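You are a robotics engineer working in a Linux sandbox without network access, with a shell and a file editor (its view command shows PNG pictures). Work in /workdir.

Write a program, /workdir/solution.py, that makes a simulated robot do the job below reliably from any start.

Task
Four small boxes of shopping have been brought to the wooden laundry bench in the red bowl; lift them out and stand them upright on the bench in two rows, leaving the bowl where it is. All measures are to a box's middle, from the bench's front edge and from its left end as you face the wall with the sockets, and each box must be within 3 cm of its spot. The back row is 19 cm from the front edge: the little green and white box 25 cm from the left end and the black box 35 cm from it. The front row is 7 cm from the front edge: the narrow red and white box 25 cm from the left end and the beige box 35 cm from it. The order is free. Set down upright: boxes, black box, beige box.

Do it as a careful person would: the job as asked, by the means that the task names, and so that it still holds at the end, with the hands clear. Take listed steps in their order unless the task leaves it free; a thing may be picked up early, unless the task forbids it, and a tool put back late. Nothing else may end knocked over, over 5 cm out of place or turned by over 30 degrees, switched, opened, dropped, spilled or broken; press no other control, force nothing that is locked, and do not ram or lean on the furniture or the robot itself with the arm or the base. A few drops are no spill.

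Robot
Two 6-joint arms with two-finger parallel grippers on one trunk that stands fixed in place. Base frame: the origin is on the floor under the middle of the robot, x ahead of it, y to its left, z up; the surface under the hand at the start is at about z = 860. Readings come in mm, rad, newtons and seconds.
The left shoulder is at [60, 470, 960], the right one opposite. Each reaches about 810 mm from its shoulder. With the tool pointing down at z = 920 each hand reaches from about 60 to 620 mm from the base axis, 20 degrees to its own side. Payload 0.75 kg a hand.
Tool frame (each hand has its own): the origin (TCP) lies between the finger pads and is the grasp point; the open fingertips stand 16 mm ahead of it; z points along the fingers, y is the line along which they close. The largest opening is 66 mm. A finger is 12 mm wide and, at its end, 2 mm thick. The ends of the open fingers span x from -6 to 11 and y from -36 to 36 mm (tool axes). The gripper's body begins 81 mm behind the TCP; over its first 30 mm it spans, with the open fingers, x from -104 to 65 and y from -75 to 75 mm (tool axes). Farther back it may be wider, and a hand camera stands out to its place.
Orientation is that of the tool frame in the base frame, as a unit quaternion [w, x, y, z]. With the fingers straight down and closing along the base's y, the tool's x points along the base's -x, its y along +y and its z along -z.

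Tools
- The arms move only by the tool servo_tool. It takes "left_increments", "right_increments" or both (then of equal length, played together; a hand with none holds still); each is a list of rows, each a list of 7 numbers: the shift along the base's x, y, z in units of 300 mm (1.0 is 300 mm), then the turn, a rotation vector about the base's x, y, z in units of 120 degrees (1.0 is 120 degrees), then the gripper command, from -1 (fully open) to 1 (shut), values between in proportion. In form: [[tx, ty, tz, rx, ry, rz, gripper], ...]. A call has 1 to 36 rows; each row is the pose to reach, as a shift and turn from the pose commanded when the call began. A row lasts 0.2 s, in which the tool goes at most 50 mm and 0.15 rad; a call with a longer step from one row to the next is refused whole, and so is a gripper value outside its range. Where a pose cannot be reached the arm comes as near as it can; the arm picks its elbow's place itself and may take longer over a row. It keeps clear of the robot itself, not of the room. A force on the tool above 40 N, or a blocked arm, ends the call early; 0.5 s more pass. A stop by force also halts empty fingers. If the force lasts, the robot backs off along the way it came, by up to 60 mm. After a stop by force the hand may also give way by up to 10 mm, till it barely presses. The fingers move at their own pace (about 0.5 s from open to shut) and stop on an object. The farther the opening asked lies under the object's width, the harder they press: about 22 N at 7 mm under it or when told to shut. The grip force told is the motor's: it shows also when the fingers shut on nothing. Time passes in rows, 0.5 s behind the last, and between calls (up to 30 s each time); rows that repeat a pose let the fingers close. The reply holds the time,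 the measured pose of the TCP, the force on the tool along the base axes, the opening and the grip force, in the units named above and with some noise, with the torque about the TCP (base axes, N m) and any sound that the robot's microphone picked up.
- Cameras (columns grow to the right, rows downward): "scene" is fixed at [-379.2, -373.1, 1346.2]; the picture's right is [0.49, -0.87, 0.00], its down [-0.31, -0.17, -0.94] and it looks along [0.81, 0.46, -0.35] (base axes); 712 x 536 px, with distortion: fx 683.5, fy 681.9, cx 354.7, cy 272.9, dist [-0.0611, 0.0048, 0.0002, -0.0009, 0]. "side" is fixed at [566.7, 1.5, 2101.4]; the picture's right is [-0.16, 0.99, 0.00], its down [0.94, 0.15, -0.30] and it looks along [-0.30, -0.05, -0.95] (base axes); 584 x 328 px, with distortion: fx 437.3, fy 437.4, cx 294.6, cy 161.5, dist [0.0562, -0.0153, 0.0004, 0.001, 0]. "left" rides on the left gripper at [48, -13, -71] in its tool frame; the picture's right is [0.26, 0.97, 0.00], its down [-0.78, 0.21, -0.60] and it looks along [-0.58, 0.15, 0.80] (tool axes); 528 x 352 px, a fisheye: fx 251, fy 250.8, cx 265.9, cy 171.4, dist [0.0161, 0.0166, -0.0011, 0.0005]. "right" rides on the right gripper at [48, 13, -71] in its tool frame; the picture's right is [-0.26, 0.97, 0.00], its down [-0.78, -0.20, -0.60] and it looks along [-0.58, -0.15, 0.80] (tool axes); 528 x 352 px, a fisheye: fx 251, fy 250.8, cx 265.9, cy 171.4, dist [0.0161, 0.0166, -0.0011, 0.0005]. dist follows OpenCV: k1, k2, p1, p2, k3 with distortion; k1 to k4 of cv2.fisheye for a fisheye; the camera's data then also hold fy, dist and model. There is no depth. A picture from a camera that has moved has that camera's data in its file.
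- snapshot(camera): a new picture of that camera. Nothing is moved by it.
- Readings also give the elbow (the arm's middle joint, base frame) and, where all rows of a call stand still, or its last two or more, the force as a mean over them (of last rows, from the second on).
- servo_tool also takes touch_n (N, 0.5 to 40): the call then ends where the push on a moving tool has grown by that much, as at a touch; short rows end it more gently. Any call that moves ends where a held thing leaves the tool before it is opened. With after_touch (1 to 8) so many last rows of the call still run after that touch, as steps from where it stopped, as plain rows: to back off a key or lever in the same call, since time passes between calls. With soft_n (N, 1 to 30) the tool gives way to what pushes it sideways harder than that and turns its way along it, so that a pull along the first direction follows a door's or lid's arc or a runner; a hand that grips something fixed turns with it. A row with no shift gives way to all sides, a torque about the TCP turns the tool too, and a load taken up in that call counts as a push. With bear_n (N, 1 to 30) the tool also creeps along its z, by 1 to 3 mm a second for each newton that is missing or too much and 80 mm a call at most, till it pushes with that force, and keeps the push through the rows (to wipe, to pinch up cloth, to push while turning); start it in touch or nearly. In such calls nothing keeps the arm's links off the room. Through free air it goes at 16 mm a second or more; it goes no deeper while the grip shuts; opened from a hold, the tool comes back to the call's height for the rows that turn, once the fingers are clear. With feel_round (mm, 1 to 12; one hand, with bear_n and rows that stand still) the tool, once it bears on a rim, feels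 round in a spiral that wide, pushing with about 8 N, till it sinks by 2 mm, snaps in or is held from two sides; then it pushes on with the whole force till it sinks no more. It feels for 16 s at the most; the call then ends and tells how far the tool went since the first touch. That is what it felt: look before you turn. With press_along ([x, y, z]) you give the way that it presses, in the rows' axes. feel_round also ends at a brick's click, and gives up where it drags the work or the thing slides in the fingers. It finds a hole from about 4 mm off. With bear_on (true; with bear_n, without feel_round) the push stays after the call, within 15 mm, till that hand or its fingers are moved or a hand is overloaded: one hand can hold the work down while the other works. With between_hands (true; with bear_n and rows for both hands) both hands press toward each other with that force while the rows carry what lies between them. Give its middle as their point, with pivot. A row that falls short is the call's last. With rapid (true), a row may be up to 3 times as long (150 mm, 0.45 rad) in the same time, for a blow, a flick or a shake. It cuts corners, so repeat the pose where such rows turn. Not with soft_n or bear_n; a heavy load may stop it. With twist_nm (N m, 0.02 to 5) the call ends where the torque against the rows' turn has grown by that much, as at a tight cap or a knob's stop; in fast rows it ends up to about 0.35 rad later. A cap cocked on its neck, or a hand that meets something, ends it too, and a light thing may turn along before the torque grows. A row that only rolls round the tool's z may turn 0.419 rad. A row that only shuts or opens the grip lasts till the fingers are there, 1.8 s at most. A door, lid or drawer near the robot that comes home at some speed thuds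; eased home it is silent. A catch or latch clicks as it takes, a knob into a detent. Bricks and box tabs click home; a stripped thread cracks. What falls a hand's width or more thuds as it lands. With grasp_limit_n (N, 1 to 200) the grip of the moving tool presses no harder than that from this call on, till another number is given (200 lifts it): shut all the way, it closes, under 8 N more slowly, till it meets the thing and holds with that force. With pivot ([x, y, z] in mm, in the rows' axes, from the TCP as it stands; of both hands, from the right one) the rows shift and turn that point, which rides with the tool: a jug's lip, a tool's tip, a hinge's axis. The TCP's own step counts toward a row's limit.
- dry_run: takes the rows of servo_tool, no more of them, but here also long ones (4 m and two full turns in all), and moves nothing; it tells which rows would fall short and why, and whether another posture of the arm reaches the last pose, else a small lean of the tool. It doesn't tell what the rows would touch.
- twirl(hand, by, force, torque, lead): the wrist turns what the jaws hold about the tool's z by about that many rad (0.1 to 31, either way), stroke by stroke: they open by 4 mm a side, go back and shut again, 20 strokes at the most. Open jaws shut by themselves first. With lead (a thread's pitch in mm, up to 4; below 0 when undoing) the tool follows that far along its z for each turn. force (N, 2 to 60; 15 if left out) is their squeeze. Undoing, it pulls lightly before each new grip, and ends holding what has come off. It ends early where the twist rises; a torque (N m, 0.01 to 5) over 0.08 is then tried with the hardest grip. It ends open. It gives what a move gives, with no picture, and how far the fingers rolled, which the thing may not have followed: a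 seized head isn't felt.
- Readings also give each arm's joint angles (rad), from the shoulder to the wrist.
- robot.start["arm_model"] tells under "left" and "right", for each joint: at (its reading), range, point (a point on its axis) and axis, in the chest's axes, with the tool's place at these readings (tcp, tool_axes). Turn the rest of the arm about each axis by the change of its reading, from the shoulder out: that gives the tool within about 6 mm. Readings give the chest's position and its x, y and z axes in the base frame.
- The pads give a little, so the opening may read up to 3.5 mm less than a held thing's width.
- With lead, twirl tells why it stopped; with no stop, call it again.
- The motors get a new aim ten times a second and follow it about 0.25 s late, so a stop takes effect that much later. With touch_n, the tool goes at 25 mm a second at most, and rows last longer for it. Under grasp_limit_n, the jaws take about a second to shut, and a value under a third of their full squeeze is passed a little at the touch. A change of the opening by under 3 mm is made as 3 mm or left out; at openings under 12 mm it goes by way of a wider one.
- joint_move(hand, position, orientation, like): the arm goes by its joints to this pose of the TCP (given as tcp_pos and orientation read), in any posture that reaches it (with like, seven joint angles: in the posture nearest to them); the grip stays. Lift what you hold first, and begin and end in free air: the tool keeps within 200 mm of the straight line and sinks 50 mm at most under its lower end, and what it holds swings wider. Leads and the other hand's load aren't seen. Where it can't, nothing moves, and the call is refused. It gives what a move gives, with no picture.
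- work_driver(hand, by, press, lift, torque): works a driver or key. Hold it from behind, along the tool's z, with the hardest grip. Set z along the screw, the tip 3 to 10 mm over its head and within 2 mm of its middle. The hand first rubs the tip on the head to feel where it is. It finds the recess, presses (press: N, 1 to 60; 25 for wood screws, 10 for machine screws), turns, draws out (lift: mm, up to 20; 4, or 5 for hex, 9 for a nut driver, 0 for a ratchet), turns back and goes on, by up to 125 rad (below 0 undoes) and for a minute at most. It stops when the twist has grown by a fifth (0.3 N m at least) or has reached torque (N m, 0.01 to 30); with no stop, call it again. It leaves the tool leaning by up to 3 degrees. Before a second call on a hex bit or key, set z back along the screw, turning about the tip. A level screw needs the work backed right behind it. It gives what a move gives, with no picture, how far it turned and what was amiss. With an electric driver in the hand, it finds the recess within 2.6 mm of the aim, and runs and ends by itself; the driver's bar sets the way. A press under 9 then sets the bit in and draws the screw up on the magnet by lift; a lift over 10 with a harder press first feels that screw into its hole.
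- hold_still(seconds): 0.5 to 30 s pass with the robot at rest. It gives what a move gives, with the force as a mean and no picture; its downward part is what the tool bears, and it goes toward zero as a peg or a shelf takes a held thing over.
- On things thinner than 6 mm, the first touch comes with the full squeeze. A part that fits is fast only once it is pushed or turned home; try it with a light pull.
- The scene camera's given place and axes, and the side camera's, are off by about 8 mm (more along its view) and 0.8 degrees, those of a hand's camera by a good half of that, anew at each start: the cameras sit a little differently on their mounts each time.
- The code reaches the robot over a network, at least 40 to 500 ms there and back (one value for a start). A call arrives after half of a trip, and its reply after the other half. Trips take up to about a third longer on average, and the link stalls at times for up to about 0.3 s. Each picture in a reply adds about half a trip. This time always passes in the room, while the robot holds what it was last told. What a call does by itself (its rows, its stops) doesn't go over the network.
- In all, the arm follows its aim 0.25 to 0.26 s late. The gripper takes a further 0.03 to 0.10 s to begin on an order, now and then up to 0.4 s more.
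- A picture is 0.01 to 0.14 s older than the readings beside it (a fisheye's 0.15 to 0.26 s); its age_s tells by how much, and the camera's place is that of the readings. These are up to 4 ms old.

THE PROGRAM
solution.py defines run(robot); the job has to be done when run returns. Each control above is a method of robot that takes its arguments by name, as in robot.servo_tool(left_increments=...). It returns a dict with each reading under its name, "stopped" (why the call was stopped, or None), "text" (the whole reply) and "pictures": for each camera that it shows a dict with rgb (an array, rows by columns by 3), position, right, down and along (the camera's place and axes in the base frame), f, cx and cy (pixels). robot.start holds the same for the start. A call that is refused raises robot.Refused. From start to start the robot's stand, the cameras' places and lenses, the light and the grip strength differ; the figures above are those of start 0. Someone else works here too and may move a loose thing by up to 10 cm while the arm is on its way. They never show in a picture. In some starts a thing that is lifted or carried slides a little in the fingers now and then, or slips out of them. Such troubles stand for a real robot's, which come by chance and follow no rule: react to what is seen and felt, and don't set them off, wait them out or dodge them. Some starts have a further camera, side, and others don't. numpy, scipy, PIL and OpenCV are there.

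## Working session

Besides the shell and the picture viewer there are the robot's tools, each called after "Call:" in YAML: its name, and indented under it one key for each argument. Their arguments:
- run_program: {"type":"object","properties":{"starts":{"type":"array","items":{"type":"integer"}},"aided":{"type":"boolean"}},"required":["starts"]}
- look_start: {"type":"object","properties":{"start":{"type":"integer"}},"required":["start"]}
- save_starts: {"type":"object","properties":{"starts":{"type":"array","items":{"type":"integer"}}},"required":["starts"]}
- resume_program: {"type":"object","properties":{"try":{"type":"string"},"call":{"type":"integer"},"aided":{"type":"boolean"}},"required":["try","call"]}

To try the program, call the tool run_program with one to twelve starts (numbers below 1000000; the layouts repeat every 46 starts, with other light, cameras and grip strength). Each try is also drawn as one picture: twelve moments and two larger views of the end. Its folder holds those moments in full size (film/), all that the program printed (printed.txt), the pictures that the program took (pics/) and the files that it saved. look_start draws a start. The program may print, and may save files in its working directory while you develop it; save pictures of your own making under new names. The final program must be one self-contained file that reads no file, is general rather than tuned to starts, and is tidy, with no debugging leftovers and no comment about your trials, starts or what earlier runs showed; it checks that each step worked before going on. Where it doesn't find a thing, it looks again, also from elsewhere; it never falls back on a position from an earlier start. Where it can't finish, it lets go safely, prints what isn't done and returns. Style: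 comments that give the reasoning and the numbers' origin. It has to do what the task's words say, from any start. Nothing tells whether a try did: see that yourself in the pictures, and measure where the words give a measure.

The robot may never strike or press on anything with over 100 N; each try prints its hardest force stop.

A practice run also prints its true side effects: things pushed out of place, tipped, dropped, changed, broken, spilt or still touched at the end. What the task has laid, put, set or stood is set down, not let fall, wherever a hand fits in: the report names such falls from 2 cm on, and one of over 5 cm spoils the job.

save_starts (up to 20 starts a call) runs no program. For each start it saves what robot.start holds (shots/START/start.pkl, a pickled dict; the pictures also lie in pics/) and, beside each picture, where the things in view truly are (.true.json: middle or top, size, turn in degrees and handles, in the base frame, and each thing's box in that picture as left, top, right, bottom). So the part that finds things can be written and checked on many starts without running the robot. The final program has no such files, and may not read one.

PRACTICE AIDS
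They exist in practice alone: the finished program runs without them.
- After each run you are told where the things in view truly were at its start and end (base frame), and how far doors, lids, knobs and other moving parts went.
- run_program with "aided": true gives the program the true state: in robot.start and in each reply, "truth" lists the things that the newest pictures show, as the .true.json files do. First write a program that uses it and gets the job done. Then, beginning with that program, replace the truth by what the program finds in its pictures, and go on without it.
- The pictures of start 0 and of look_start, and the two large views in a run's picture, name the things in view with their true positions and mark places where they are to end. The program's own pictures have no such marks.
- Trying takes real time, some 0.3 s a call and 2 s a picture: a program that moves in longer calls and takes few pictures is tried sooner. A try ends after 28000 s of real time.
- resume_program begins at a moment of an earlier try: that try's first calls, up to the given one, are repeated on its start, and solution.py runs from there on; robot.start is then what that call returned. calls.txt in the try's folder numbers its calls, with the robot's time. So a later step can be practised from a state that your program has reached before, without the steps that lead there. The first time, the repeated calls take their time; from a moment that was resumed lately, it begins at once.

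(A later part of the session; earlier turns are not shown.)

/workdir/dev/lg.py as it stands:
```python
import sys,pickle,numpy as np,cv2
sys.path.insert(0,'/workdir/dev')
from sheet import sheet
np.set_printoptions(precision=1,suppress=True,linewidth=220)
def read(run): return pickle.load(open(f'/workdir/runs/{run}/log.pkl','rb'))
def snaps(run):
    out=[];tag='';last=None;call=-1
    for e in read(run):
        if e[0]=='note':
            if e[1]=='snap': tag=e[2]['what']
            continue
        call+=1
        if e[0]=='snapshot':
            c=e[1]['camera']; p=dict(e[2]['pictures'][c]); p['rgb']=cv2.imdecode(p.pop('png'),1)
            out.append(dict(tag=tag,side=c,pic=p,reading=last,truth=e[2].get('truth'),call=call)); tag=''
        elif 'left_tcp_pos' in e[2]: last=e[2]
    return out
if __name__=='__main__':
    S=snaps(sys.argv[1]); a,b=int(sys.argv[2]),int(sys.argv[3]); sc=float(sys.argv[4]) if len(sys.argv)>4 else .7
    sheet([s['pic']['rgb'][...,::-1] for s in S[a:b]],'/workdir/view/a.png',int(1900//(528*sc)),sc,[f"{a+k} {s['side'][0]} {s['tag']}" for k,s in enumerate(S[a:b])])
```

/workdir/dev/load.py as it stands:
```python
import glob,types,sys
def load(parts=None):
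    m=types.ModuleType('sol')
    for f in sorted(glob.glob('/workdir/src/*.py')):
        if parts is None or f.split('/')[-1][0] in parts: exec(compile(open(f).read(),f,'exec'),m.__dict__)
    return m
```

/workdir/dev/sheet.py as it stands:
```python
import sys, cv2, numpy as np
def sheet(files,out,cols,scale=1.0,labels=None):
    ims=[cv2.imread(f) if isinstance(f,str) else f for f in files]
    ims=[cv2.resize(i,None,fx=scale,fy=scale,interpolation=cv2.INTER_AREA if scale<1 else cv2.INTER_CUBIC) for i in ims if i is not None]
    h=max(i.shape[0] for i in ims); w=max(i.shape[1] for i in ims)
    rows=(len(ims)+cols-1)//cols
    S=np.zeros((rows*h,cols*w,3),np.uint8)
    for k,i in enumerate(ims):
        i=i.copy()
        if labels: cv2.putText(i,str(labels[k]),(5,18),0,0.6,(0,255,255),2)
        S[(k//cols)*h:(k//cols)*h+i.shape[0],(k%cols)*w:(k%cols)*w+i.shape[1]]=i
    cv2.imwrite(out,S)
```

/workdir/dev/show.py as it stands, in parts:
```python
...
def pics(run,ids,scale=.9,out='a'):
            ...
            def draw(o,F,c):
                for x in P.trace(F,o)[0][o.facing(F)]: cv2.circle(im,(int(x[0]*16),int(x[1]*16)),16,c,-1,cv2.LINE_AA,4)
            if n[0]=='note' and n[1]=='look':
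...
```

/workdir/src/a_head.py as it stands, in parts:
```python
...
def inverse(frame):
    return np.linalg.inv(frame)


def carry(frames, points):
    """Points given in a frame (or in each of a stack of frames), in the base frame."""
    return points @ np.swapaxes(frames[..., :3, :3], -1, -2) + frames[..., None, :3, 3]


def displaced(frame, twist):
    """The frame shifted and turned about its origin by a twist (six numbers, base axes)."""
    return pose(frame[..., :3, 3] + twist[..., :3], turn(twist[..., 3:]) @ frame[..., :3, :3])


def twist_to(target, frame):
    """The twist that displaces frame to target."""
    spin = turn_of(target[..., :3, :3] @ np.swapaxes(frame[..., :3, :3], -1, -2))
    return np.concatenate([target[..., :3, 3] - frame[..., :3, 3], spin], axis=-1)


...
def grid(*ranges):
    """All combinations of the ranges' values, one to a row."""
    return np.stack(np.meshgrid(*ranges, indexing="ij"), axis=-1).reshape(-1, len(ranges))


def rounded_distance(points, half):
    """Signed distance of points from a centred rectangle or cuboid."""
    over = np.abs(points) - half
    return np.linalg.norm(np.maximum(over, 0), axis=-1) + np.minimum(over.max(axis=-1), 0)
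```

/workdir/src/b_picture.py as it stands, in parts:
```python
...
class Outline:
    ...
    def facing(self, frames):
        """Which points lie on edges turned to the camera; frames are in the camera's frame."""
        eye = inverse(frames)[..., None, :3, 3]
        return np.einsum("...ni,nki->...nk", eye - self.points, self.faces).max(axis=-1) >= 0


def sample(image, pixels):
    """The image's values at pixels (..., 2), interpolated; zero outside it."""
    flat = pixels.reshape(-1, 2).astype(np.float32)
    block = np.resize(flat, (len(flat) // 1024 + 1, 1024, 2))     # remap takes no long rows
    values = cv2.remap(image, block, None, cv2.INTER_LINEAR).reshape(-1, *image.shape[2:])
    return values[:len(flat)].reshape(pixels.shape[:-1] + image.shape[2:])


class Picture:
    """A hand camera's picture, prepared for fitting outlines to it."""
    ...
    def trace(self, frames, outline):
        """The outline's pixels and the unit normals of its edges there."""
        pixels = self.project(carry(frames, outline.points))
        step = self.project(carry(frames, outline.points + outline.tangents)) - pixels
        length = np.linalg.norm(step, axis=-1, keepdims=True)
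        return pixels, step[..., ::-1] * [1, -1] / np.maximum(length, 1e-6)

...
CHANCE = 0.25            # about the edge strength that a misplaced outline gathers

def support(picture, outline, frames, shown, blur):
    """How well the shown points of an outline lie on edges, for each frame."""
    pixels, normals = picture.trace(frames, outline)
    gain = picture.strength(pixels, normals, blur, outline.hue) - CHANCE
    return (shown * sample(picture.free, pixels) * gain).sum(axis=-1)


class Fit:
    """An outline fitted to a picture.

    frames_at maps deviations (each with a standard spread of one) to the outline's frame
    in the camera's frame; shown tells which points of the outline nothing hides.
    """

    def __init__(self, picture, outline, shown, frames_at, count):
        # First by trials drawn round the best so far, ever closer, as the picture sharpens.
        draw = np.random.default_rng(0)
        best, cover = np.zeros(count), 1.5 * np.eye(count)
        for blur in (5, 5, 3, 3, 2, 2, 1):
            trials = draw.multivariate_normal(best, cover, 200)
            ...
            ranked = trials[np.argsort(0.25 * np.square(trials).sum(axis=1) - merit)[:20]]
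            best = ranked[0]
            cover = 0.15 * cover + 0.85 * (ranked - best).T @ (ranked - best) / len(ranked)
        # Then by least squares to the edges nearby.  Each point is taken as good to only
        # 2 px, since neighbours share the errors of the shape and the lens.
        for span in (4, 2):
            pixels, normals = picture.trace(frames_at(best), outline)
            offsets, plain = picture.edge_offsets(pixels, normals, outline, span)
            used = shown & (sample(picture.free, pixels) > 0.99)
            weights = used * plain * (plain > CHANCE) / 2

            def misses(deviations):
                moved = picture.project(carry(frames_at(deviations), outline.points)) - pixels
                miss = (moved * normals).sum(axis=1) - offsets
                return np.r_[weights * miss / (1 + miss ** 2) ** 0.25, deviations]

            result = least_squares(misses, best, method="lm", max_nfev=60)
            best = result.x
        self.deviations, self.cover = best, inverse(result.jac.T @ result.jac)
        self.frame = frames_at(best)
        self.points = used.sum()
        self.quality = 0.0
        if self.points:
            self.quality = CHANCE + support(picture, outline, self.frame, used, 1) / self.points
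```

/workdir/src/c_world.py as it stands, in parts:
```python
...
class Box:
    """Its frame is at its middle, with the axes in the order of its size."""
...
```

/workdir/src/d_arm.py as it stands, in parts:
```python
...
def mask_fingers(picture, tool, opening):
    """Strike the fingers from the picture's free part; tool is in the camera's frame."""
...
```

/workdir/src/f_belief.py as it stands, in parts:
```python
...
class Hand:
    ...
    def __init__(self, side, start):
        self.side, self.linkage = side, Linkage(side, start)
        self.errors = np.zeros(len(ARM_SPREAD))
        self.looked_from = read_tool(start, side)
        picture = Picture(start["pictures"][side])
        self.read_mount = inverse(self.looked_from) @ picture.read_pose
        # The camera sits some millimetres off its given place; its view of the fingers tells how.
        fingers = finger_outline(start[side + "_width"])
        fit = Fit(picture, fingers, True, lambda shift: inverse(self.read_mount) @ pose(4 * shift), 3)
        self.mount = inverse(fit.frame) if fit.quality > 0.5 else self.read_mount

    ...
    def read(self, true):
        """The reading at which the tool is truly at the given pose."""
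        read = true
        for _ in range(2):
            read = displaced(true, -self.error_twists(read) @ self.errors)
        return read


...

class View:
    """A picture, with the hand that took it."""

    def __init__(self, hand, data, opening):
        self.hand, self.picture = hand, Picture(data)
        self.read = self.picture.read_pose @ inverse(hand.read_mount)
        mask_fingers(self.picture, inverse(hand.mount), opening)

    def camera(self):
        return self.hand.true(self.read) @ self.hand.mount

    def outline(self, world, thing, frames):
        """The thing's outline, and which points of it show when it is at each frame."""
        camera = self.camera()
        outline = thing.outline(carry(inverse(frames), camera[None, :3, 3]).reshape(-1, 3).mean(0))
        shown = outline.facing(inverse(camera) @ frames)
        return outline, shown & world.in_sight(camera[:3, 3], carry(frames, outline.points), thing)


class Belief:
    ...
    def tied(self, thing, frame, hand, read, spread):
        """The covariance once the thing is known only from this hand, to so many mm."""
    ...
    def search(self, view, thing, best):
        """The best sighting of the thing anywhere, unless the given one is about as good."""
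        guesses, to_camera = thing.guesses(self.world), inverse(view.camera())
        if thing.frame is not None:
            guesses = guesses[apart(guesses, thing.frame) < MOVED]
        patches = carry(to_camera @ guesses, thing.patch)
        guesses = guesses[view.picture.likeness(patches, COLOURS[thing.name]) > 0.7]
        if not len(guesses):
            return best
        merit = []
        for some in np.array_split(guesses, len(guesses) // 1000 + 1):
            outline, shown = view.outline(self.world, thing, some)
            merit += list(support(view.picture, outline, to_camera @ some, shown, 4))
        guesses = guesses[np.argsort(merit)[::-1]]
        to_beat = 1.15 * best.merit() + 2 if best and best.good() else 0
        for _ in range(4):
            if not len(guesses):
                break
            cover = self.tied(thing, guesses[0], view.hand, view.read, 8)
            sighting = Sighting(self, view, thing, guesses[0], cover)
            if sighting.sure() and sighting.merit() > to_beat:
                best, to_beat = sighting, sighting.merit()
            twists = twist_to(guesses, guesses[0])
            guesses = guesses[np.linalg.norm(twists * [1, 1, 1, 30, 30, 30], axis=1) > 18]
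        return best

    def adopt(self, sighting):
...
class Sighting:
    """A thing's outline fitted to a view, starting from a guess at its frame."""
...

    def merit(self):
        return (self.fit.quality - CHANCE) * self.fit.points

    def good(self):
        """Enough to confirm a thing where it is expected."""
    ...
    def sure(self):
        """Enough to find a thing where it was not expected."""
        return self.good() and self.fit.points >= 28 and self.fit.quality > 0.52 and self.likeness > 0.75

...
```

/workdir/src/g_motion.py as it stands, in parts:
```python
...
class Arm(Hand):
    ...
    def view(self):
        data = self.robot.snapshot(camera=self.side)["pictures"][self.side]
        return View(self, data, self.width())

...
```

```bash
cd /workdir; cp -r src src_old2; cat > dev/handtest.py <<'E'
import sys,time
sys.path.insert(0,'/workdir/dev')
from load import *
from lg import *
S=load('abcdef')
NAMES={'black':'black dye box','red':'laces box','green':'floss box','beige':'plasters box'}
K=np.array([1,1,1,57.3,57.3,57.3])
rng=np.random.default_rng(0)
ims=[];bad=0;n=0
for run in sys.argv[2:]:
    L=read(run); last=None; snap=-1
    for i,e in enumerate(L[:-1]):
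        if e[0]=='servo_tool': last=e[2]
        if e[0]=='snapshot': snap+=1
        if e[0]=='snapshot' and L[i+1][:2]==('note','hand'):
            k=L[i+1][2]
            p=dict(list(e[2]['pictures'].values())[0]); p['rgb']=cv2.imdecode(p['png'],1); P=S.Picture(p); S.mask_fingers(P,S.inverse(k['mount']),last[k['side']+'_width'])
            b=S.Box(k['box']); held=k['before']
            if sys.argv[1]=='p':   # pretend that the box has swung
                held=S.displaced(np.eye(4),np.array([rng.uniform(-8,8),0,-rng.uniform(0,25),0,rng.uniform(-.7,.7),0]))@k['after']
            t=time.time(); new=S.seen_in_hand(P,k['mount'],b,held); t=time.time()-t
            tr={x['name']:x for x in e[2].get('truth') or []}.get(NAMES[k['box']])
            d=S.twist_to(new,k['after'])*K; n+=1
            f=k['tool']@new
            if np.abs(d).max()>3:
                bad+=1
                print(run,snap,k['box'],'diff',d.round(),'tilt %.0f'%np.degrees(np.arccos(min(1,abs(f[2,2])))),(f[:3,3]-tr['centre']).round() if tr else '',tr['tilt'] if tr else '','%.1fs'%t)
                im=(255*(p['rgb'][...,::-1]/255.)**.7).astype(np.uint8).copy(); F=S.inverse(k['mount'])@new
                for x in P.trace(F,b.edges)[0][b.edges.facing(F)]: cv2.circle(im,(int(x[0]*16),int(x[1]*16)),24,(0,255,255),-1,cv2.LINE_AA,4)
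                ims.append(im)
print(bad,'of',n)
if ims: sheet(ims[:15],'/workdir/view/a.png',5,.7,list(range(len(ims))))
E
python3 - <<'E'
import re
p='/workdir/src/f_belief.py'; s=open(p).read()
s+='''

def seen_in_hand(picture, mount, box, held):
    """A held box's frame in the tool's, fitted to a picture; held is what it last was."""
    to_camera = inverse(mount)

    def fitted(guess):
        # Between the pads it is free only along x and z, and about y.
        spread = np.array([3, 0.7, 4, 0.015, 0.06, 0.015])
        return Fit(picture, box.edges, box.edges.facing(to_camera @ guess),
                   lambda u: to_camera @ displaced(np.eye(4), u * spread) @ guess, 6)

    # It may have swung and slid to anywhere that still leaves some of it between the pads.
    x, z, swing = grid(range(-48, 49, 4), range(-24, 49, 4), np.radians(range(-66, 67, 6))).T
    guesses = displaced(held, np.c_[x, 0 * x, z, 0 * x, swing, 0 * x])
    pads = carry(inverse(guesses), np.array([[0, 0, 8.0]]))[:, 0]
    guesses = guesses[rounded_distance(pads, box.size / 2) < 3]
    frames = to_camera @ guesses
    merit = support(picture, box.edges, frames, box.edges.facing(frames), 4)
    best = fitted(held)
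    to_beat = 1.15 * best.merit() + 2
    for guess in distinct(guesses[np.argsort(-merit)], 4):
        fit = fitted(guess)
        if fit.merit() > to_beat and fit.quality > 0.5:
            best, to_beat = fit, fit.merit()
    return mount @ best.frame if best.points >= 15 and best.quality > 0.45 else held
'''
s=s.replace('''        for _ in range(4):
            if not len(guesses):
                break
            cover = self.tied(thing, guesses[0], view.hand, view.read, 8)
            sighting = Sighting(self, view, thing, guesses[0], cover)
            if sighting.sure() and sighting.merit() > to_beat:
                best, to_beat = sighting, sighting.merit()
            twists = twist_to(guesses, guesses[0])
            guesses = guesses[np.linalg.norm(twists * [1, 1, 1, 30, 30, 30], axis=1) > 18]
        return best
''','''        for guess in distinct(guesses, 4):
            sighting = Sighting(self, view, thing, guess, self.tied(thing, guess, view.hand, view.read, 8))
            if sighting.sure() and sighting.fit.merit() > to_beat:
                best, to_beat = sighting, sighting.fit.merit()
        return best
''')
s=s.replace("1.15 * best.merit() + 2 if best and","1.15 * best.fit.merit() + 2 if best and")
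s=s.replace('''    def merit(self):
        return (self.fit.quality - CHANCE) * self.fit.points

''','')
s=s.replace('''class View:''','''def distinct(frames, count):
    """The first so many frames that are not near an earlier one."""
    for _ in range(count):
        if len(frames):
            yield frames[0]
            twists = twist_to(frames, frames[0]) * [1, 1, 1, 30, 30, 30]
            frames = frames[np.linalg.norm(twists, axis=1) > 18]


class View:''')
open(p,'w').write(s)
p='/workdir/src/b_picture.py'; s=open(p).read()
s+='''
    def merit(self):
        return (self.quality - CHANCE) * self.points
'''
open(p,'w').write(s)
E
python3 dev/handtest.py n 006_start30 008_start3{1,2,3,4,5,6}
```

```text
006_start30 22 black diff [-3. -0.  2. -0. -3.  0.] tilt 0 [ 3. -5. -3.] 5 0.5s
006_start30 28 red diff [-27.   0.  17.   0. -57.   0.] tilt 55 [ 3. 28. -8.] 2 0.6s
006_start30 49 beige diff [ 4. -0.  3.  0.  5.  0.] tilt 6 [ 2. -8. -3.] 2 0.6s
006_start30 50 beige diff [ 5.  0. -2.  0.  5.  0.] tilt 8 [ 5. -5.  3.] 5 0.6s
008_start31 45 green diff [ 2.  0. -6.  0. -8.  0.] tilt 7 [-6. -1. -3.] 9 0.4s
008_start31 51 green diff [ 5.  3. 29. -2.  7.  1.] tilt 9 [11. -0.  4.] 42 0.4s
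008_start31 101 beige diff [-20.  -1.  11.  -0.  72.   0.] tilt 65 [ -1.  25. -15.] 0 0.6s
008_start33 19 red diff [-39.   0.  10.  -0. -66.  -0.] tilt 66 [ 3. 40.  3.] 1 0.6s
008_start34 53 green diff [ 15.  -1.  44.  -0. -49.  -0.] tilt 49 [ -1. -22. -41.] 2 0.4s
008_start34 59 beige diff [ 3. -0.  2.  0.  4.  0.] tilt 4 [ 5.  4. -3.] 1 0.5s
008_start34 60 beige diff [ 5.  0. -2. -0.  5. -0.] tilt 3 [4. 3. 3.] 2 0.5s
008_start35 34 red diff [-18.  -0.  24.   0. -47.  -0.] tilt 50 [-31. -12. -19.] 2 0.5s
008_start35 35 red diff [-18.  -1.  24.  -0. -47.  -1.] tilt 46 [ -8. -24. -21.] 5 0.5s
008_start36 19 red diff [-36.   0.   5.  -0. -68.  -1.] tilt 68 [ 3. 36.  8.] 1 0.5s
14 of 86
```

View /workdir/view/a.png

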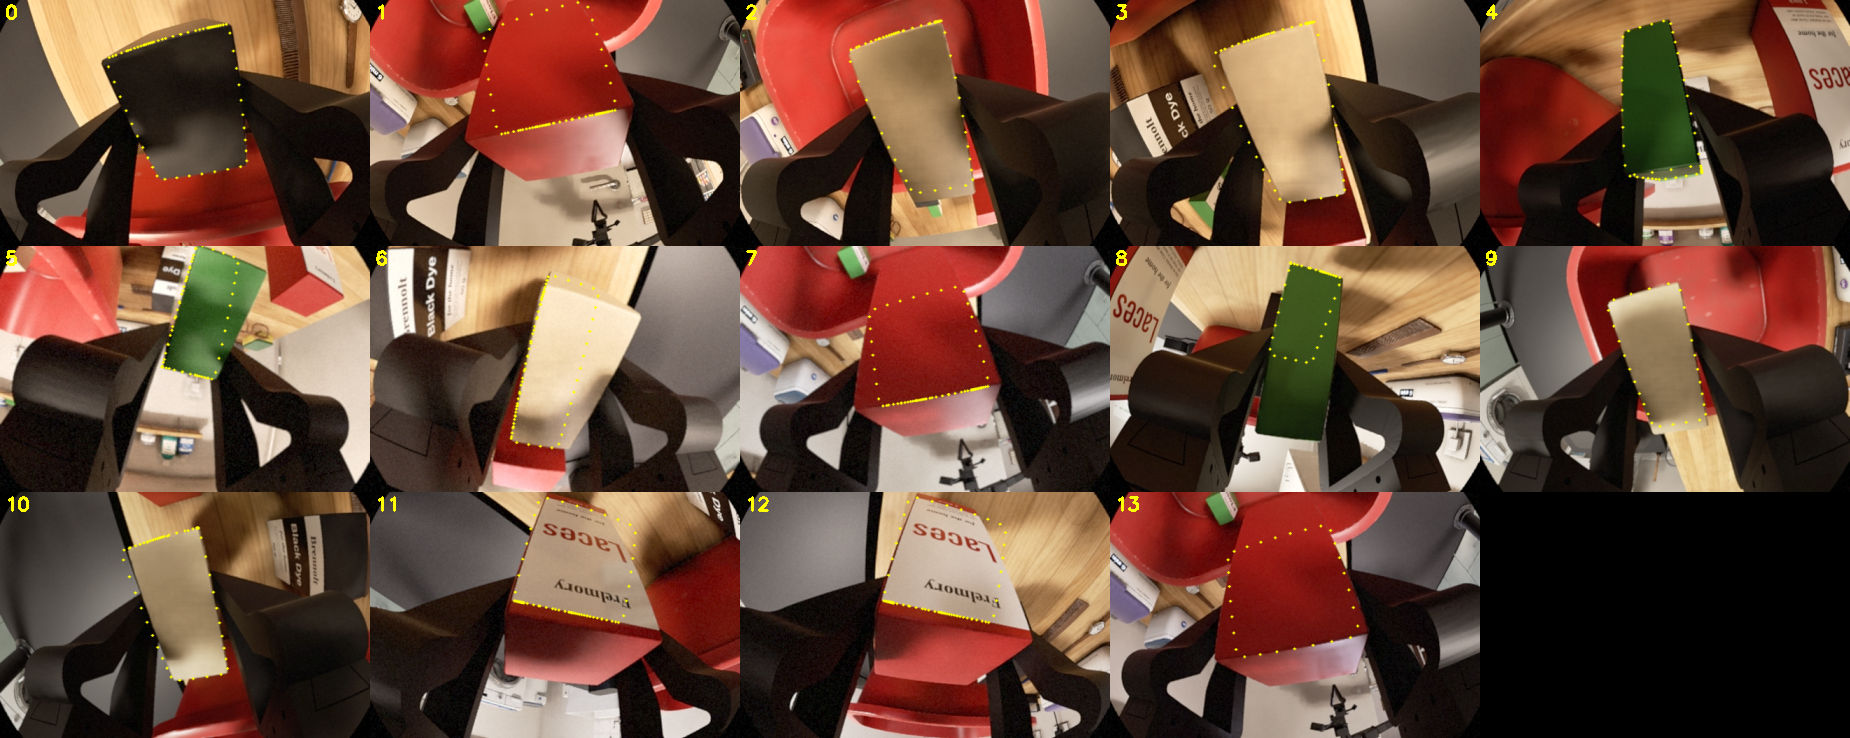

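```bash
cd /workdir; python3 - <<'E'
p='/workdir/src/b_picture.py'; s=open(p).read()
s=s.replace('''        """Which points lie on edges turned to the camera; frames are in the camera's frame."""
        eye = inverse(frames)[..., None, :3, 3]
        return np.einsum("...ni,nki->...nk", eye - self.points, self.faces).max(axis=-1) >= 0
''','''        """How fully each point shows, from 0 to 1; frames are in the camera's frame.

        Edges seen end-on and faces seen edge-on count little, or their points would
        all gather on one line of the picture.
        """
        sight = inverse(frames)[..., None, :3, 3] - self.points
        sight /= np.linalg.norm(sight, axis=-1, keepdims=True)
        turned = np.einsum("...ni,nki->...nk", sight, self.faces).max(axis=-1)
        return np.clip(turned / 0.15, 0, 1) * np.linalg.norm(np.cross(sight, self.tangents), axis=-1)
''')
s=s.replace("used = shown & (sample(picture.free, pixels) > 0.99)","used = shown * (sample(picture.free, pixels) > 0.99)")
s=s.replace("shown tells which points of the outline nothing hides.","shown tells how fully each point of the outline shows.")
s=s.replace("        if self.points:\n","        if self.points > 1:\n")
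open(p,'w').write(s)
p='/workdir/src/f_belief.py'; s=open(p).read()
s=s.replace("return outline, shown & world","return outline, shown * world")
s=s.replace("Fit(picture, fingers, True,","Fit(picture, fingers, 1.0,")
open(p,'w').write(s)
E
sed -i 's/\[b.edges.facing(F)\]/[b.edges.facing(F)>.1]/' dev/handtest.py; sed -i 's/\[o.facing(F)\]/[o.facing(F)>.1]/' dev/show.py
python3 dev/handtest.py n 006_start30 008_start3{1,2,3,4,5,6}
```

```text
006_start30 21 black diff [ 3.  0. -2.  0.  4. -0.] tilt 1 [ 3. -3. -1.] 3 0.6s
008_start31 44 green diff [ 2.  0. -5. -0. -7. -1.] tilt 1 [-3. -0. -0.] 1 0.5s
008_start31 45 green diff [ 1. -0. -1. -0. -4. -0.] tilt 3 [-2. -2. -6.] 9 0.4s
008_start31 51 green diff [ 20.   1.  20.   1. -46.   1.] tilt 46 [-6. -1.  1.] 42 0.4s
008_start31 52 green diff [ 8.  0.  3. -1. 38.  0.] tilt 38 [-3. -3. 14.] 48 0.4s
008_start31 101 beige diff [ 6.  0. -3.  0.  5. -0.] tilt 1 [-3.  0.  0.] 0 0.6s
008_start33 12 black diff [ 5.  0. -2.  0.  5. -1.] tilt 7 [ 1. -3. -1.] 7 0.6s
008_start33 13 black diff [ 4. -0. -2. -0.  4. -0.] tilt 2 [-0. -2. -1.] 4 0.6s
008_start36 12 black diff [ 5.  0. -2. -0.  6. -1.] tilt 1 [ 1. -1. -1.] 1 0.6s
008_start36 13 black diff [ 3. -0. -2.  0.  3. -0.] tilt 1 [ 1. -2. -2.] 4 0.5s
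10 of 86
```

View /workdir/view/a.png

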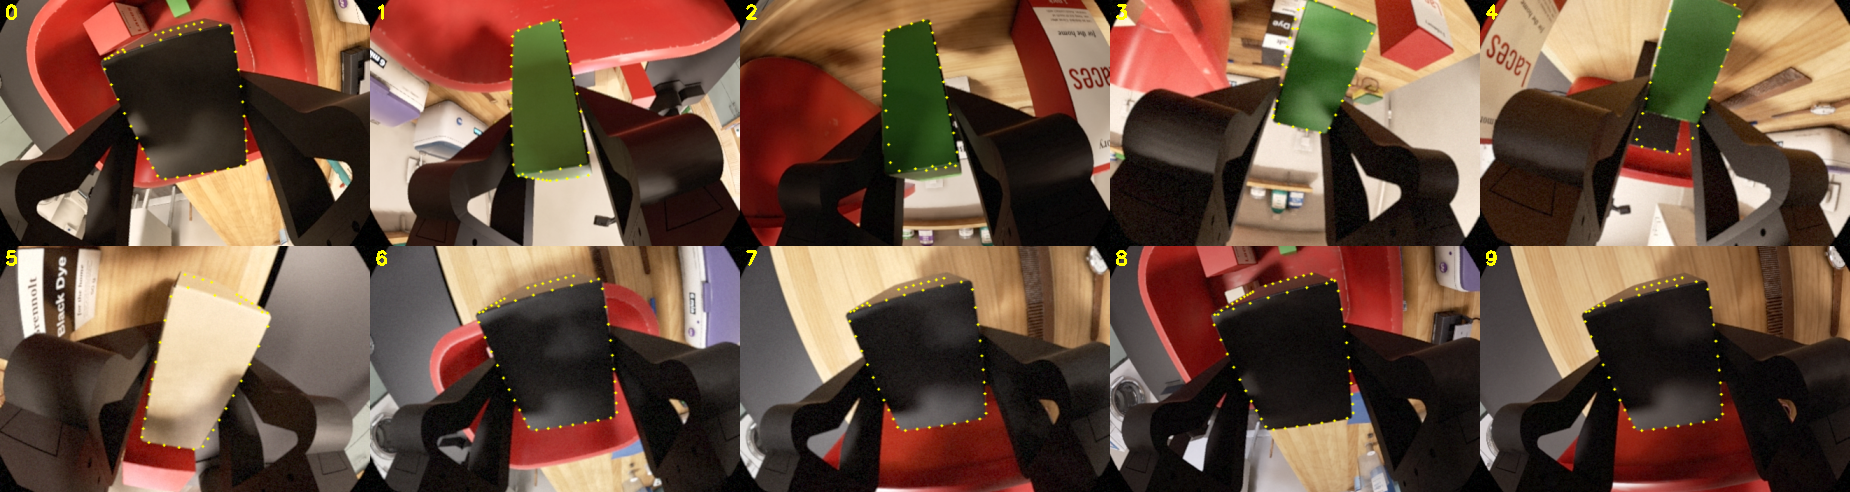

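```bash
cd /workdir; python3 - <<'E'
p='/workdir/dev/handtest.py'; s=open(p).read()
s=s.replace("""            if sys.argv[1]=='p':   # pretend that the box has swung
                held=S.displaced(np.eye(4),np.array([rng.uniform(-8,8),0,-rng.uniform(0,25),0,rng.uniform(-.7,.7),0]))@k['after']
""","""            if sys.argv[1]=='p':   # pretend that the box has swung
                if (run,snap)==('008_start31',52): held=prev
                prev=k['after']=S.seen_in_hand(P,k['mount'],b,held)
                held=S.displaced(np.eye(4),np.array([rng.uniform(-8,8),0,-rng.uniform(0,20),0,rng.uniform(-.7,.7),0]))@k['after']
""")
s=s.replace("np.abs(d).max()>3","np.abs(d).max()>(5 if sys.argv[1]=='p' else 3)")
open(p,'w').write(s)
E
python3 dev/handtest.py p 006_start30 008_start3{1,2,3,4,5,6}
```

```text
006_start30 50 beige diff [-5.  0.  2. -0. -7.  0.] tilt 5 [ 4.  3. -3.] 5 0.7s
008_start31 45 green diff [ 1.  0. -4. -0. -6.  0.] tilt 7 [-6. -1. -4.] 9 0.4s
008_start31 51 green diff [-13.   0.  -2.  -0. -29.   0.] tilt 75 [ 2. -2. 11.] 42 0.3s
008_start31 52 green diff [  7.   0. -13.   0.  14.  -0.] tilt 34 [-2.  8.  4.] 48 0.3s
008_start31 101 beige diff [-31.  -1.   0.  -0.  57.   0.] tilt 56 [-1. 31. -2.] 0 0.6s
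008_start33 19 red diff [ 14.   0. -19.  -0.  37.  -0.] tilt 37 [  4. -20.  12.] 1 0.6s
008_start34 45 green diff [-2. -0.  7. -0. 12.  0.] tilt 13 [ 2.  4. -5.] 2 0.4s
008_start34 52 green diff [ 0.  0.  3.  0. 13.  0.] tilt 14 [ 1. -3. -1.] 1 0.4s
008_start34 59 beige diff [ 5. -0.  4. -0.  7.  0.] tilt 6 [ 5.  6. -5.] 1 0.5s
008_start35 56 beige diff [ 15.   0. -13.  -0. -88.  -0.] tilt 89 [-7. 13. 14.] 3 0.5s
10 of 86
```

```bash
cd /workdir; python3 - <<'E'
p='/workdir/src/f_belief.py'; s=open(p).read()
a=s.index("    # It may have swung and slid to anywhere"); b=s.index("        fit = fitted(guess)")
s=s[:a]+'''    # It may have swung and slid to anywhere that still leaves some of it between the pads:
    # the best of a coarse grid of such poses are each tried again on a fine one.
    guesses = held[None]
    for shifts, swings, blur in ((range(-48, 49, 4), range(-66, 67, 6), 5),
                                 ((-2, 0, 2), (-3, 0, 3), 2)):
        steps = grid(shifts, [0], shifts, [0], np.radians(swings), [0])
        guesses = displaced(guesses[:150, None], np.tile(steps, (len(guesses[:150]), 1, 1)))
        guesses = guesses.reshape(-1, 4, 4)
        pads = carry(inverse(guesses), np.array([[0, 0, 8.0]]))[:, 0]
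        guesses = guesses[np.abs(rounded_distance(pads, box.size / 2) + 12) < 15]
        frames = to_camera @ guesses
        guesses = guesses[np.argsort(-support(picture, box.edges, frames, box.edges.facing(frames), blur))]
    best = fitted(held)
    to_beat = 1.15 * best.merit() + 2
    for guess in distinct(guesses, 4, 8):
'''+s[b:]
s=s.replace("def distinct(frames, count):","def distinct(frames, count, gap):").replace("axis=1) > 18]","axis=1) > gap]").replace("distinct(guesses, 4):","distinct(guesses, 4, 18):")
s=s.replace("np.abs(rounded_distance(pads, box.size / 2) + 12) < 15","rounded_distance(pads, box.size / 2) < 3")
s=s.replace("""        guesses = displaced(guesses[:150, None], np.tile(steps, (len(guesses[:150]), 1, 1)))
        guesses = guesses.reshape(-1, 4, 4)
""","""        guesses = displaced(guesses[:150, None], steps).reshape(-1, 4, 4)
""")
open(p,'w').write(s)
E
python3 dev/handtest.py p 006_start30 008_start3{1,2,3,4,5,6}
```

```text
006_start30 49 beige diff [-11.  -0. -15.  -0.  93.   0.] tilt 87 [ 3. 10. 12.] 2 0.8s
008_start31 45 green diff [ 1.  0. -5. -0. -6.  0.] tilt 8 [-7. -1. -3.] 9 0.5s
008_start31 51 green diff [ -4.   0.  -3.  -0. -33.   0.] tilt 32 [-5. -4. 34.] 42 0.5s
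008_start31 52 green diff [ 2.  0. -7.  0. 14. -0.] tilt 14 [-3.  3. 36.] 48 0.5s
008_start31 101 beige diff [ 8. -0. -7. -0. 82. -0.] tilt 81 [-2. -8.  7.] 0 0.9s
008_start33 19 red diff [ 14.   0. -19.  -0.  37.  -0.] tilt 37 [  4. -20.  12.] 1 0.9s
008_start34 59 beige diff [ 5. -0.  4. -0.  7.  0.] tilt 6 [ 5.  6. -5.] 1 0.8s
008_start34 60 beige diff [ 18.  -0. -11.   0. -86.   0.] tilt 89 [ 4. 13. 14.] 2 0.8s
008_start35 56 beige diff [ 16.   0. -14.  -0. -89.  -0.] tilt 88 [-7. 15. 15.] 3 0.9s
9 of 86
```

View /workdir/view/a.png

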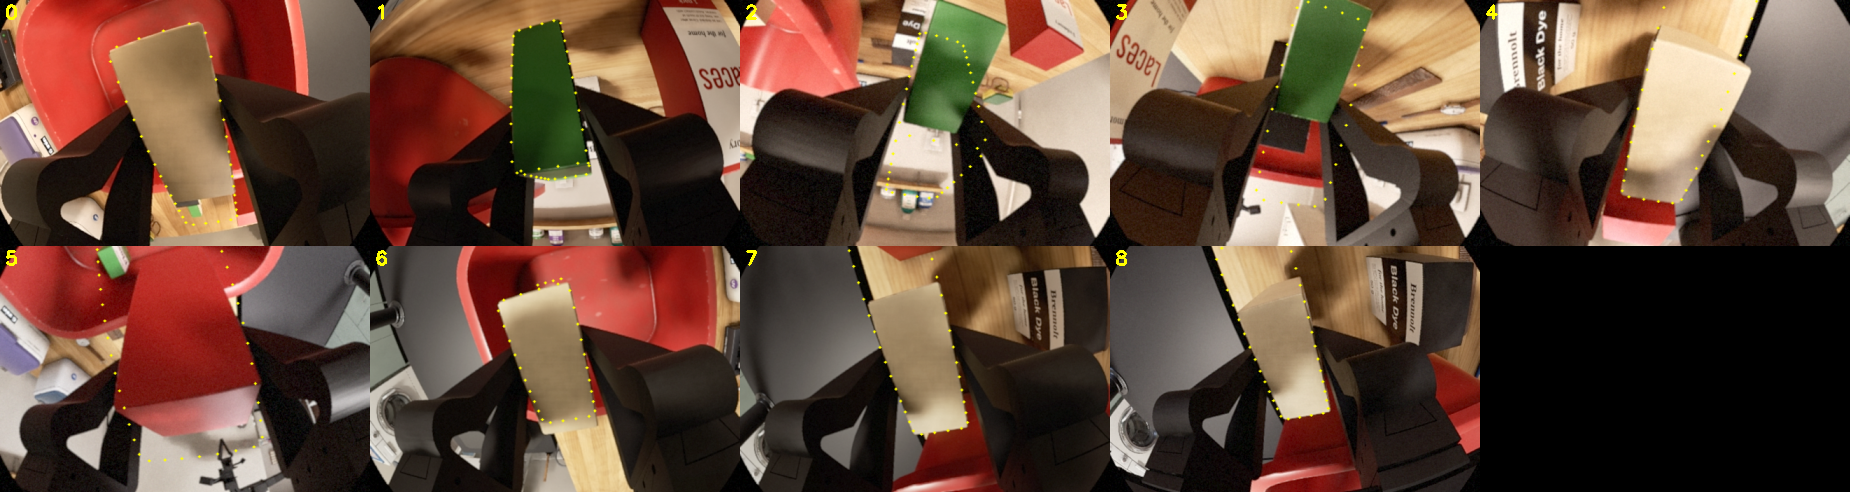

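```bash
cd /workdir; python3 - <<'E'
p='/workdir/src/f_belief.py'; s=open(p).read()
a=s.index("    guesses = held[None]"); 
s=s[:a]+'''    guesses = held[None]
    for shifts, swings, blur in ((range(-48, 49, 4), range(-66, 67, 6), 5),
                                 ((-2, 0, 2), (-3, 0, 3), 2)):
        steps = grid(shifts, [0], shifts, [0], np.radians(swings), [0])
        guesses = displaced(guesses[:300, None], steps).reshape(-1, 4, 4)
        pads = carry(inverse(guesses), np.array([[0, 0, 6.0]]))[:, 0]
        guesses = guesses[rounded_distance(pads, box.size / 2) < 5]
        frames = to_camera @ guesses
        merit = support(picture, box.edges, frames, box.edges.facing(frames), blur, PLAIN)
        guesses = guesses[np.argsort(-merit)]
    best = fitted(held)
    to_beat = best.merit(PLAIN) + 3
    DEBUG[:]=[(round(best.points),round(best.quality,2))]
    for guess in distinct(guesses, 5, 10):
        fit = fitted(guess)
        DEBUG.append((round(fit.points),round(fit.quality,2)))
        if fit.merit(PLAIN) > to_beat:
            best, to_beat = fit, fit.merit(PLAIN)
    return mount @ best.frame if best.points >= 12 and best.quality > PLAIN else held
PLAIN=0.45
DEBUG=[]
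'''
open(p,'w').write(s)
p='/workdir/src/b_picture.py'; s=open(p).read()
s=s.replace("def support(picture, outline, frames, shown, blur):","def support(picture, outline, frames, shown, blur, par=CHANCE):").replace("outline.hue) - CHANCE\n","outline.hue) - par\n")
s=s.replace("""    def merit(self):
        return (self.quality - CHANCE) * self.points""","""    def merit(self, par=CHANCE):
        return (self.quality - par) * self.points""")
open(p,'w').write(s)
p='/workdir/dev/handtest.py'; s=open(p).read()
s=s.replace("'%.1fs'%t)","'%.1fs'%t,[(a,float(b)) for a,b in S.DEBUG])")
s=s.replace("                held=S.displaced","                Q.append(S.DEBUG[0]); held=S.displaced").replace("ims=[];","Q=[];ims=[];").replace("print(bad,'of',n)","print(bad,'of',n,np.percentile(Q,[0,5,25,50,95],axis=0).T*[[1],[100]] if Q else '')")
open(p,'w').write(s)
E
python3 dev/handtest.py p 006_start30 008_start3{1,2,3,4,5,6}
```

```text
006_start30 49 beige diff [-4.  0.  2.  0. -5.  0.] tilt 4 [ 2.  0. -3.] 2 1.2s [(15, 0.14), (17, 0.63), (16, 0.53), (21, 0.58), (20, 0.55), (16, 0.52)]
008_start31 51 green diff [-15.   0.   3.   0. -31.   0.] tilt 69 [ 2. -3.  8.] 42 0.7s [(17, 0.47), (15, 0.61), (12, 0.6), (20, 0.41), (16, 0.46), (17, 0.51)]
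008_start31 83 beige diff [ 12.   0. -23.  -0.  34.  -0.] tilt 35 [-11. -16.  18.] 2 1.1s [(13, 0.34), (22, 0.37), (6, 0.42), (1, 0.0), (6, 0.35), (1, 0.0)]
008_start31 101 beige diff [-8. -0.  4. -0. -8.  0.] tilt 10 [-2.  8. -4.] 0 1.2s [(14, 0.45), (18, 0.68), (19, 0.66), (19, 0.63), (15, 0.64), (18, 0.66)]
008_start33 19 red diff [ 50.   0. -51.   0.  95.   0.] tilt 85 [  6. -65.  30.] 1 1.1s [(19, 0.2), (13, 0.7), (13, 0.6), (32, 0.49), (15, 0.53), (16, 0.54)]
008_start34 60 beige diff [ 18.  -0. -11.   0. -86.   0.] tilt 89 [ 4. 13. 14.] 2 1.0s [(18, 0.48), (19, 0.82), (19, 0.75), (20, 0.63), (24, 0.63), (17, 0.66)]
008_start35 56 beige diff [ 16.   0. -14.  -0. -89.  -0.] tilt 88 [-7. 15. 15.] 3 1.0s [(19, 0.33), (23, 0.76), (20, 0.71), (22, 0.64), (20, 0.63), (27, 0.56)]
7 of 86 [[15.  17.2 22.2 25.5 34.8]
 [39.  54.5 69.2 75.  83.7]]
```

```bash
cd /workdir; cat > dev/benchbias.py <<'E'
import sys
sys.path.insert(0,'/workdir/dev')
from lg import *
NAMES={'black':'black dye box','red':'laces box','green':'floss box','beige':'plasters box'}
for run in sys.argv[1:]:
    truth={};L=read(run);d=[0,100,50][int(run.split('start')[1])%3]
    for e in L:
        if e[0]!='note': truth.update({x['name']:x for x in e[2].get('truth') or []})
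        elif e[1]=='look': k=e[2]; T=dict(truth)
    err=np.array([k['frames'][n][:2,3]-T[NAMES[n]]['centre'][:2] for n in NAMES if k['frames'][n] is not None])
    B=k['frames']['bench']
    print(run,'bench',B[:2,3]-[0,d],'yaw %.1f'%np.degrees(np.arctan2(B[1,0],B[0,0])),'box err',err.mean(0),'bench in truth',B[:2,3]-err.mean(0)-[0,d],'final',[tuple(int(v) for v in np.array(T[NAMES[n]]['centre'][:2])-[0,d]) for n in NAMES])
E
python3 dev/benchbias.py 006_start30 008_start3{1,2,3,4,5,6}; cat dev/plandiag.py; python3 dev/plantest.py black,red,green,beige
```

```text
006_start30 bench [203.7 329.2] yaw -0.3 box err [ 3.8 -2.8] bench in truth [199.9 332. ] final [(388, -18), (269, 79), (388, 81), (268, -19)]
008_start31 bench [200.4 335.4] yaw -0.7 box err [ 0.  -0.8] bench in truth [200.4 336.2] final [(386, -18), (268, 83), (388, 109), (272, -23)]
008_start32 bench [192.5 331.5] yaw 0.1 box err [-4.1  1.9] bench in truth [196.5 329.7] final [(385, -22), (264, 78), (390, 79), (267, -19)]
008_start33 bench [200.4 331.5] yaw 0.0 box err [ 2.6 -0.4] bench in truth [197.8 331.8] final [(391, -18), (267, 77), (385, 79), (270, -16)]
008_start34 bench [204.2 333. ] yaw -1.2 box err [ 0.7 -2. ] bench in truth [203.5 335. ] final [(386, -20), (269, 83), (388, 78), (263, -18)]
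008_start35 bench [192.4 330.1] yaw -0.1 box err [-5.5 -0.4] bench in truth [197.9 330.5] final [(383, -20), (266, 85), (388, 80), (269, -21)]
008_start36 bench [196.6 329.7] yaw 0.3 box err [-0.4 -0.7] bench in truth [197.  330.4] final [(389, -21), (265, 74), (387, 79), (271, -19)]
import sys,pickle,time,itertools
sys.path.insert(0,'/workdir/dev')
from load import *
import numpy as np
S=load('abcde')
np.set_printoptions(precision=0,suppress=True,linewidth=200)
st=pickle.load(open('shots/0/start.pkl','rb'))
L=[S.Linkage(h,st) for h in('left','right')]
def desc(T):
    y=T[:3,1]; yaw=np.degrees(np.arctan2(-y[0],y[1])); lean=np.degrees(np.arcsin(-T[2,0]))
    return f'{T[:3,3]} yaw {yaw:.0f} lean {lean:.0f}'
d=100
w=S.World(); w.bench.frame=S.pose((201,330+d,860)); w.bowl.frame=S.pose((360,-250+d,860)); B={b.name:b for b in w.boxes}
for n,(x,y) in dict(red=(315,-160),green=(405,-160),black=(405,-250),beige=(315,-250)).items():
    b=B[n]; b.frame=S.pose((x,y+d,864+b.size[2]/2))
for n in sys.argv[1].split(',')[:-1]: B[n].frame=w.spots(B[n])[0]
b=B[sys.argv[1].split(',')[-1]]; start=b.frame
places=S.relay_places(w,L,b)
onward=np.vstack([S.merits(w,l,b,sp,places)[1] for l in L for sp in w.spots(b)]).max(0)
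for l in L:
    grips,table=S.merits(w,l,b,start,places)
    for (g,op),row in zip(grips,table):
        t=np.minimum(row,onward); k=np.argmax(t)
        if not np.isfinite(t[k]): print(l.side,desc(start@g),'no place'); continue
        p=places[k]
        r0=l.room(w,S.way_out(l,start@g),op,b); ac=S.way_across(w,l,b,g,start,p)[1]
        b.frame=p; r1=l.room(w,S.way_out(l,p@g),op,b); b.frame=start
        print(l.side,desc(start@g),'take %.0f out %.0f across %.0f | set %.0f out %.0f onward %.0f'%(r0[0],r0.min(),ac,r1[0],r1.min(),onward[k]),desc(p@g))
d 0
   black right room 18.6 [ 405. -250.  952.] yaw -90 lean -5 -> [391. -20. 948.] yaw -90 lean -5 op 66.0 0.3s
   red right room 22.0 [ 315. -160.  954.] yaw 90 lean 20 -> [271.  80. 950.] yaw 90 lean 20 op 66.0 0.3s
   green right room 16.7 [ 405. -160.  922.] yaw 90 lean 10 -> [286.  -5. 918.] yaw 60 lean 10 op 51.0 3.5s
   green right room 18.0 [286.  -5. 900.] yaw 60 lean 5 -> [256.  -5. 900.] yaw 75 lean 5 op 51.0 3.8s
   green left room 21.2 [256.  -5. 918.] yaw 75 lean -5 -> [391.  80. 918.] yaw 90 lean -5 op 51.0 0.4s
   beige right room 21.5 [ 315. -250.  952.] yaw -90 lean 5 -> [271. -20. 948.] yaw -90 lean 5 op 56.0 0.3s
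d 50
   black right room 22.0 [ 405. -200.  952.] yaw 90 lean 15 -> [256.  75. 948.] yaw 90 lean 15 op 66.0 3.1s
   black left room 22.0 [256.  75. 930.] yaw -90 lean 15 -> [391.  30. 930.] yaw -90 lean 15 op 66.0 0.2s
   red right room 22.0 [ 315. -110.  972.] yaw 90 lean 35 -> [271. 130. 968.] yaw 90 lean 35 op 66.0 0.4s
   green right room 16.1 [ 405. -110.  922.] yaw 90 lean 10 -> [301.  45. 918.] yaw 60 lean 10 op 51.0 2.7s
   green left room 12.3 [301.  45. 900.] yaw 60 lean 5 -> [391. 130. 900.] yaw -90 lean 5 op 51.0 4.0s
   beige right room 20.9 [ 315. -200.  952.] yaw -90 lean -5 -> [271.  30. 948.] yaw -90 lean -5 op 56.0 0.3s
d 100
   black right room 20.2 [ 405. -150.  952.] yaw 90 lean 25 -> [286. 110. 948.] yaw 60 lean 25 op 66.0 3.0s
   black left room 22.0 [286. 110. 930.] yaw -120 lean 15 -> [391.  80. 930.] yaw -90 lean 15 op 66.0 0.2s
   red right room 18.3 [315. -60. 972.] yaw 90 lean 40 -> [271. 180. 968.] yaw 90 lean 40 op 66.0 0.4s
   green right room 6.2 [405. -60. 904.] yaw 90 lean 25 -> [256. 110. 900.] yaw 30 lean 25 op 51.0 2.7s
   green left room 6.2 [256. 110. 900.] yaw 30 lean 25 -> [391. 180. 900.] yaw -90 lean 25 op 51.0 2.4s
   beige right room 17.9 [ 315. -150.  952.] yaw -90 lean -10 -> [256.  65. 948.] yaw -90 lean -10 op 56.0 2.3s
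   beige left room 22.0 [256.  65. 948.] yaw -90 lean 5 -> [271.  80. 948.] yaw -90 lean 5 op 56.0 0.2s
```

```bash
cd /workdir; python3 dev/plandiag.py black,red,green | cut -c1-150 | head -50; python3 dev/plandiag.py green | cut -c1-150 | head -30
```

```text
right [405. -60. 922.] yaw -90 lean -15 no place
right [405. -60. 922.] yaw 90 lean -0 no place
right [405. -60. 922.] yaw 90 lean 5 no place
right [405. -60. 922.] yaw 90 lean 10 take 17 out 17 across 5 | set 9 out 2 onward 5 [256.  80. 918.] yaw 75 lean 10
right [405. -60. 913.] yaw 90 lean 10 take 8 out 8 across -5 | set 8 out -10 onward 6 [256.  80. 909.] yaw 90 lean 10
right [405. -60. 922.] yaw 90 lean 15 take 21 out 21 across 15 | set 20 out 8 onward 14 [256.  95. 918.] yaw 75 lean 15
right [405. -60. 913.] yaw 90 lean 15 take 12 out 12 across 5 | set 18 out -6 onward 13 [256.  95. 909.] yaw 90 lean 15
right [405. -60. 922.] yaw 90 lean 20 take 27 out 27 across 11 | set 13 out 0 onward 14 [256.  95. 918.] yaw 75 lean 20
right [405. -60. 913.] yaw 90 lean 20 take 18 out 18 across -1 | set 18 out -14 onward 13 [256.  95. 909.] yaw 90 lean 20
right [405. -60. 904.] yaw 90 lean 20 take 10 out 10 across -1 | set 14 out -18 onward 13 [256.  95. 900.] yaw 90 lean 20
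right [405. -60. 922.] yaw 90 lean 25 take 26 out 26 across -4 | set 12 out -16 onward 13 [256.  95. 918.] yaw 90 lean 25
right [405. -60. 913.] yaw 90 lean 25 take 20 out 20 across 9 | set 9 out 7 onward 5 [256. 110. 909.] yaw 30 lean 25
right [405. -60. 904.] yaw 90 lean 25 take 13 out 13 across 9 | set 9 out 6 onward 5 [256. 110. 900.] yaw 30 lean 25
right [405. -60. 922.] yaw 90 lean 30 take 23 out 23 across 7 | set 7 out 5 onward 5 [256. 110. 918.] yaw 30 lean 30
right [405. -60. 913.] yaw 90 lean 30 take 16 out 16 across 7 | set 8 out 4 onward 5 [256. 110. 909.] yaw 30 lean 30
right [405. -60. 904.] yaw 90 lean 30 take 8 out 8 across 7 | set 11 out 4 onward 5 [256. 110. 900.] yaw 30 lean 30
right [405. -60. 922.] yaw 90 lean 35 take 19 out 19 across 9 | set 9 out 9 onward 13 [256.  80. 918.] yaw -0 lean 35
right [405. -60. 913.] yaw 90 lean 35 take 11 out 11 across 9 | set 9 out 9 onward 13 [256.  80. 909.] yaw -0 lean 35
right [405. -60. 922.] yaw 90 lean 40 take 14 out 14 across 12 | set 12 out 12 onward 13 [256.  80. 918.] yaw -0 lean 40
right [405. -60. 913.] yaw 90 lean 40 take 7 out 7 across 4 | set 8 out 3 onward 5 [256. 110. 909.] yaw 30 lean 40
right [405. -60. 922.] yaw 90 lean 45 take 9 out 9 across 9 | set 10 out 10 onward 2 [256. 110. 918.] yaw 15 lean 45
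right [405. -60. 922.] yaw -90 lean -15 no place
right [405. -60. 922.] yaw 90 lean -0 no place
right [405. -60. 922.] yaw 90 lean 5 no place
right [405. -60. 922.] yaw 90 lean 10 take 8 out 8 across 5 | set 9 out 2 onward 16 [256.  80. 918.] yaw 75 lean 10
```

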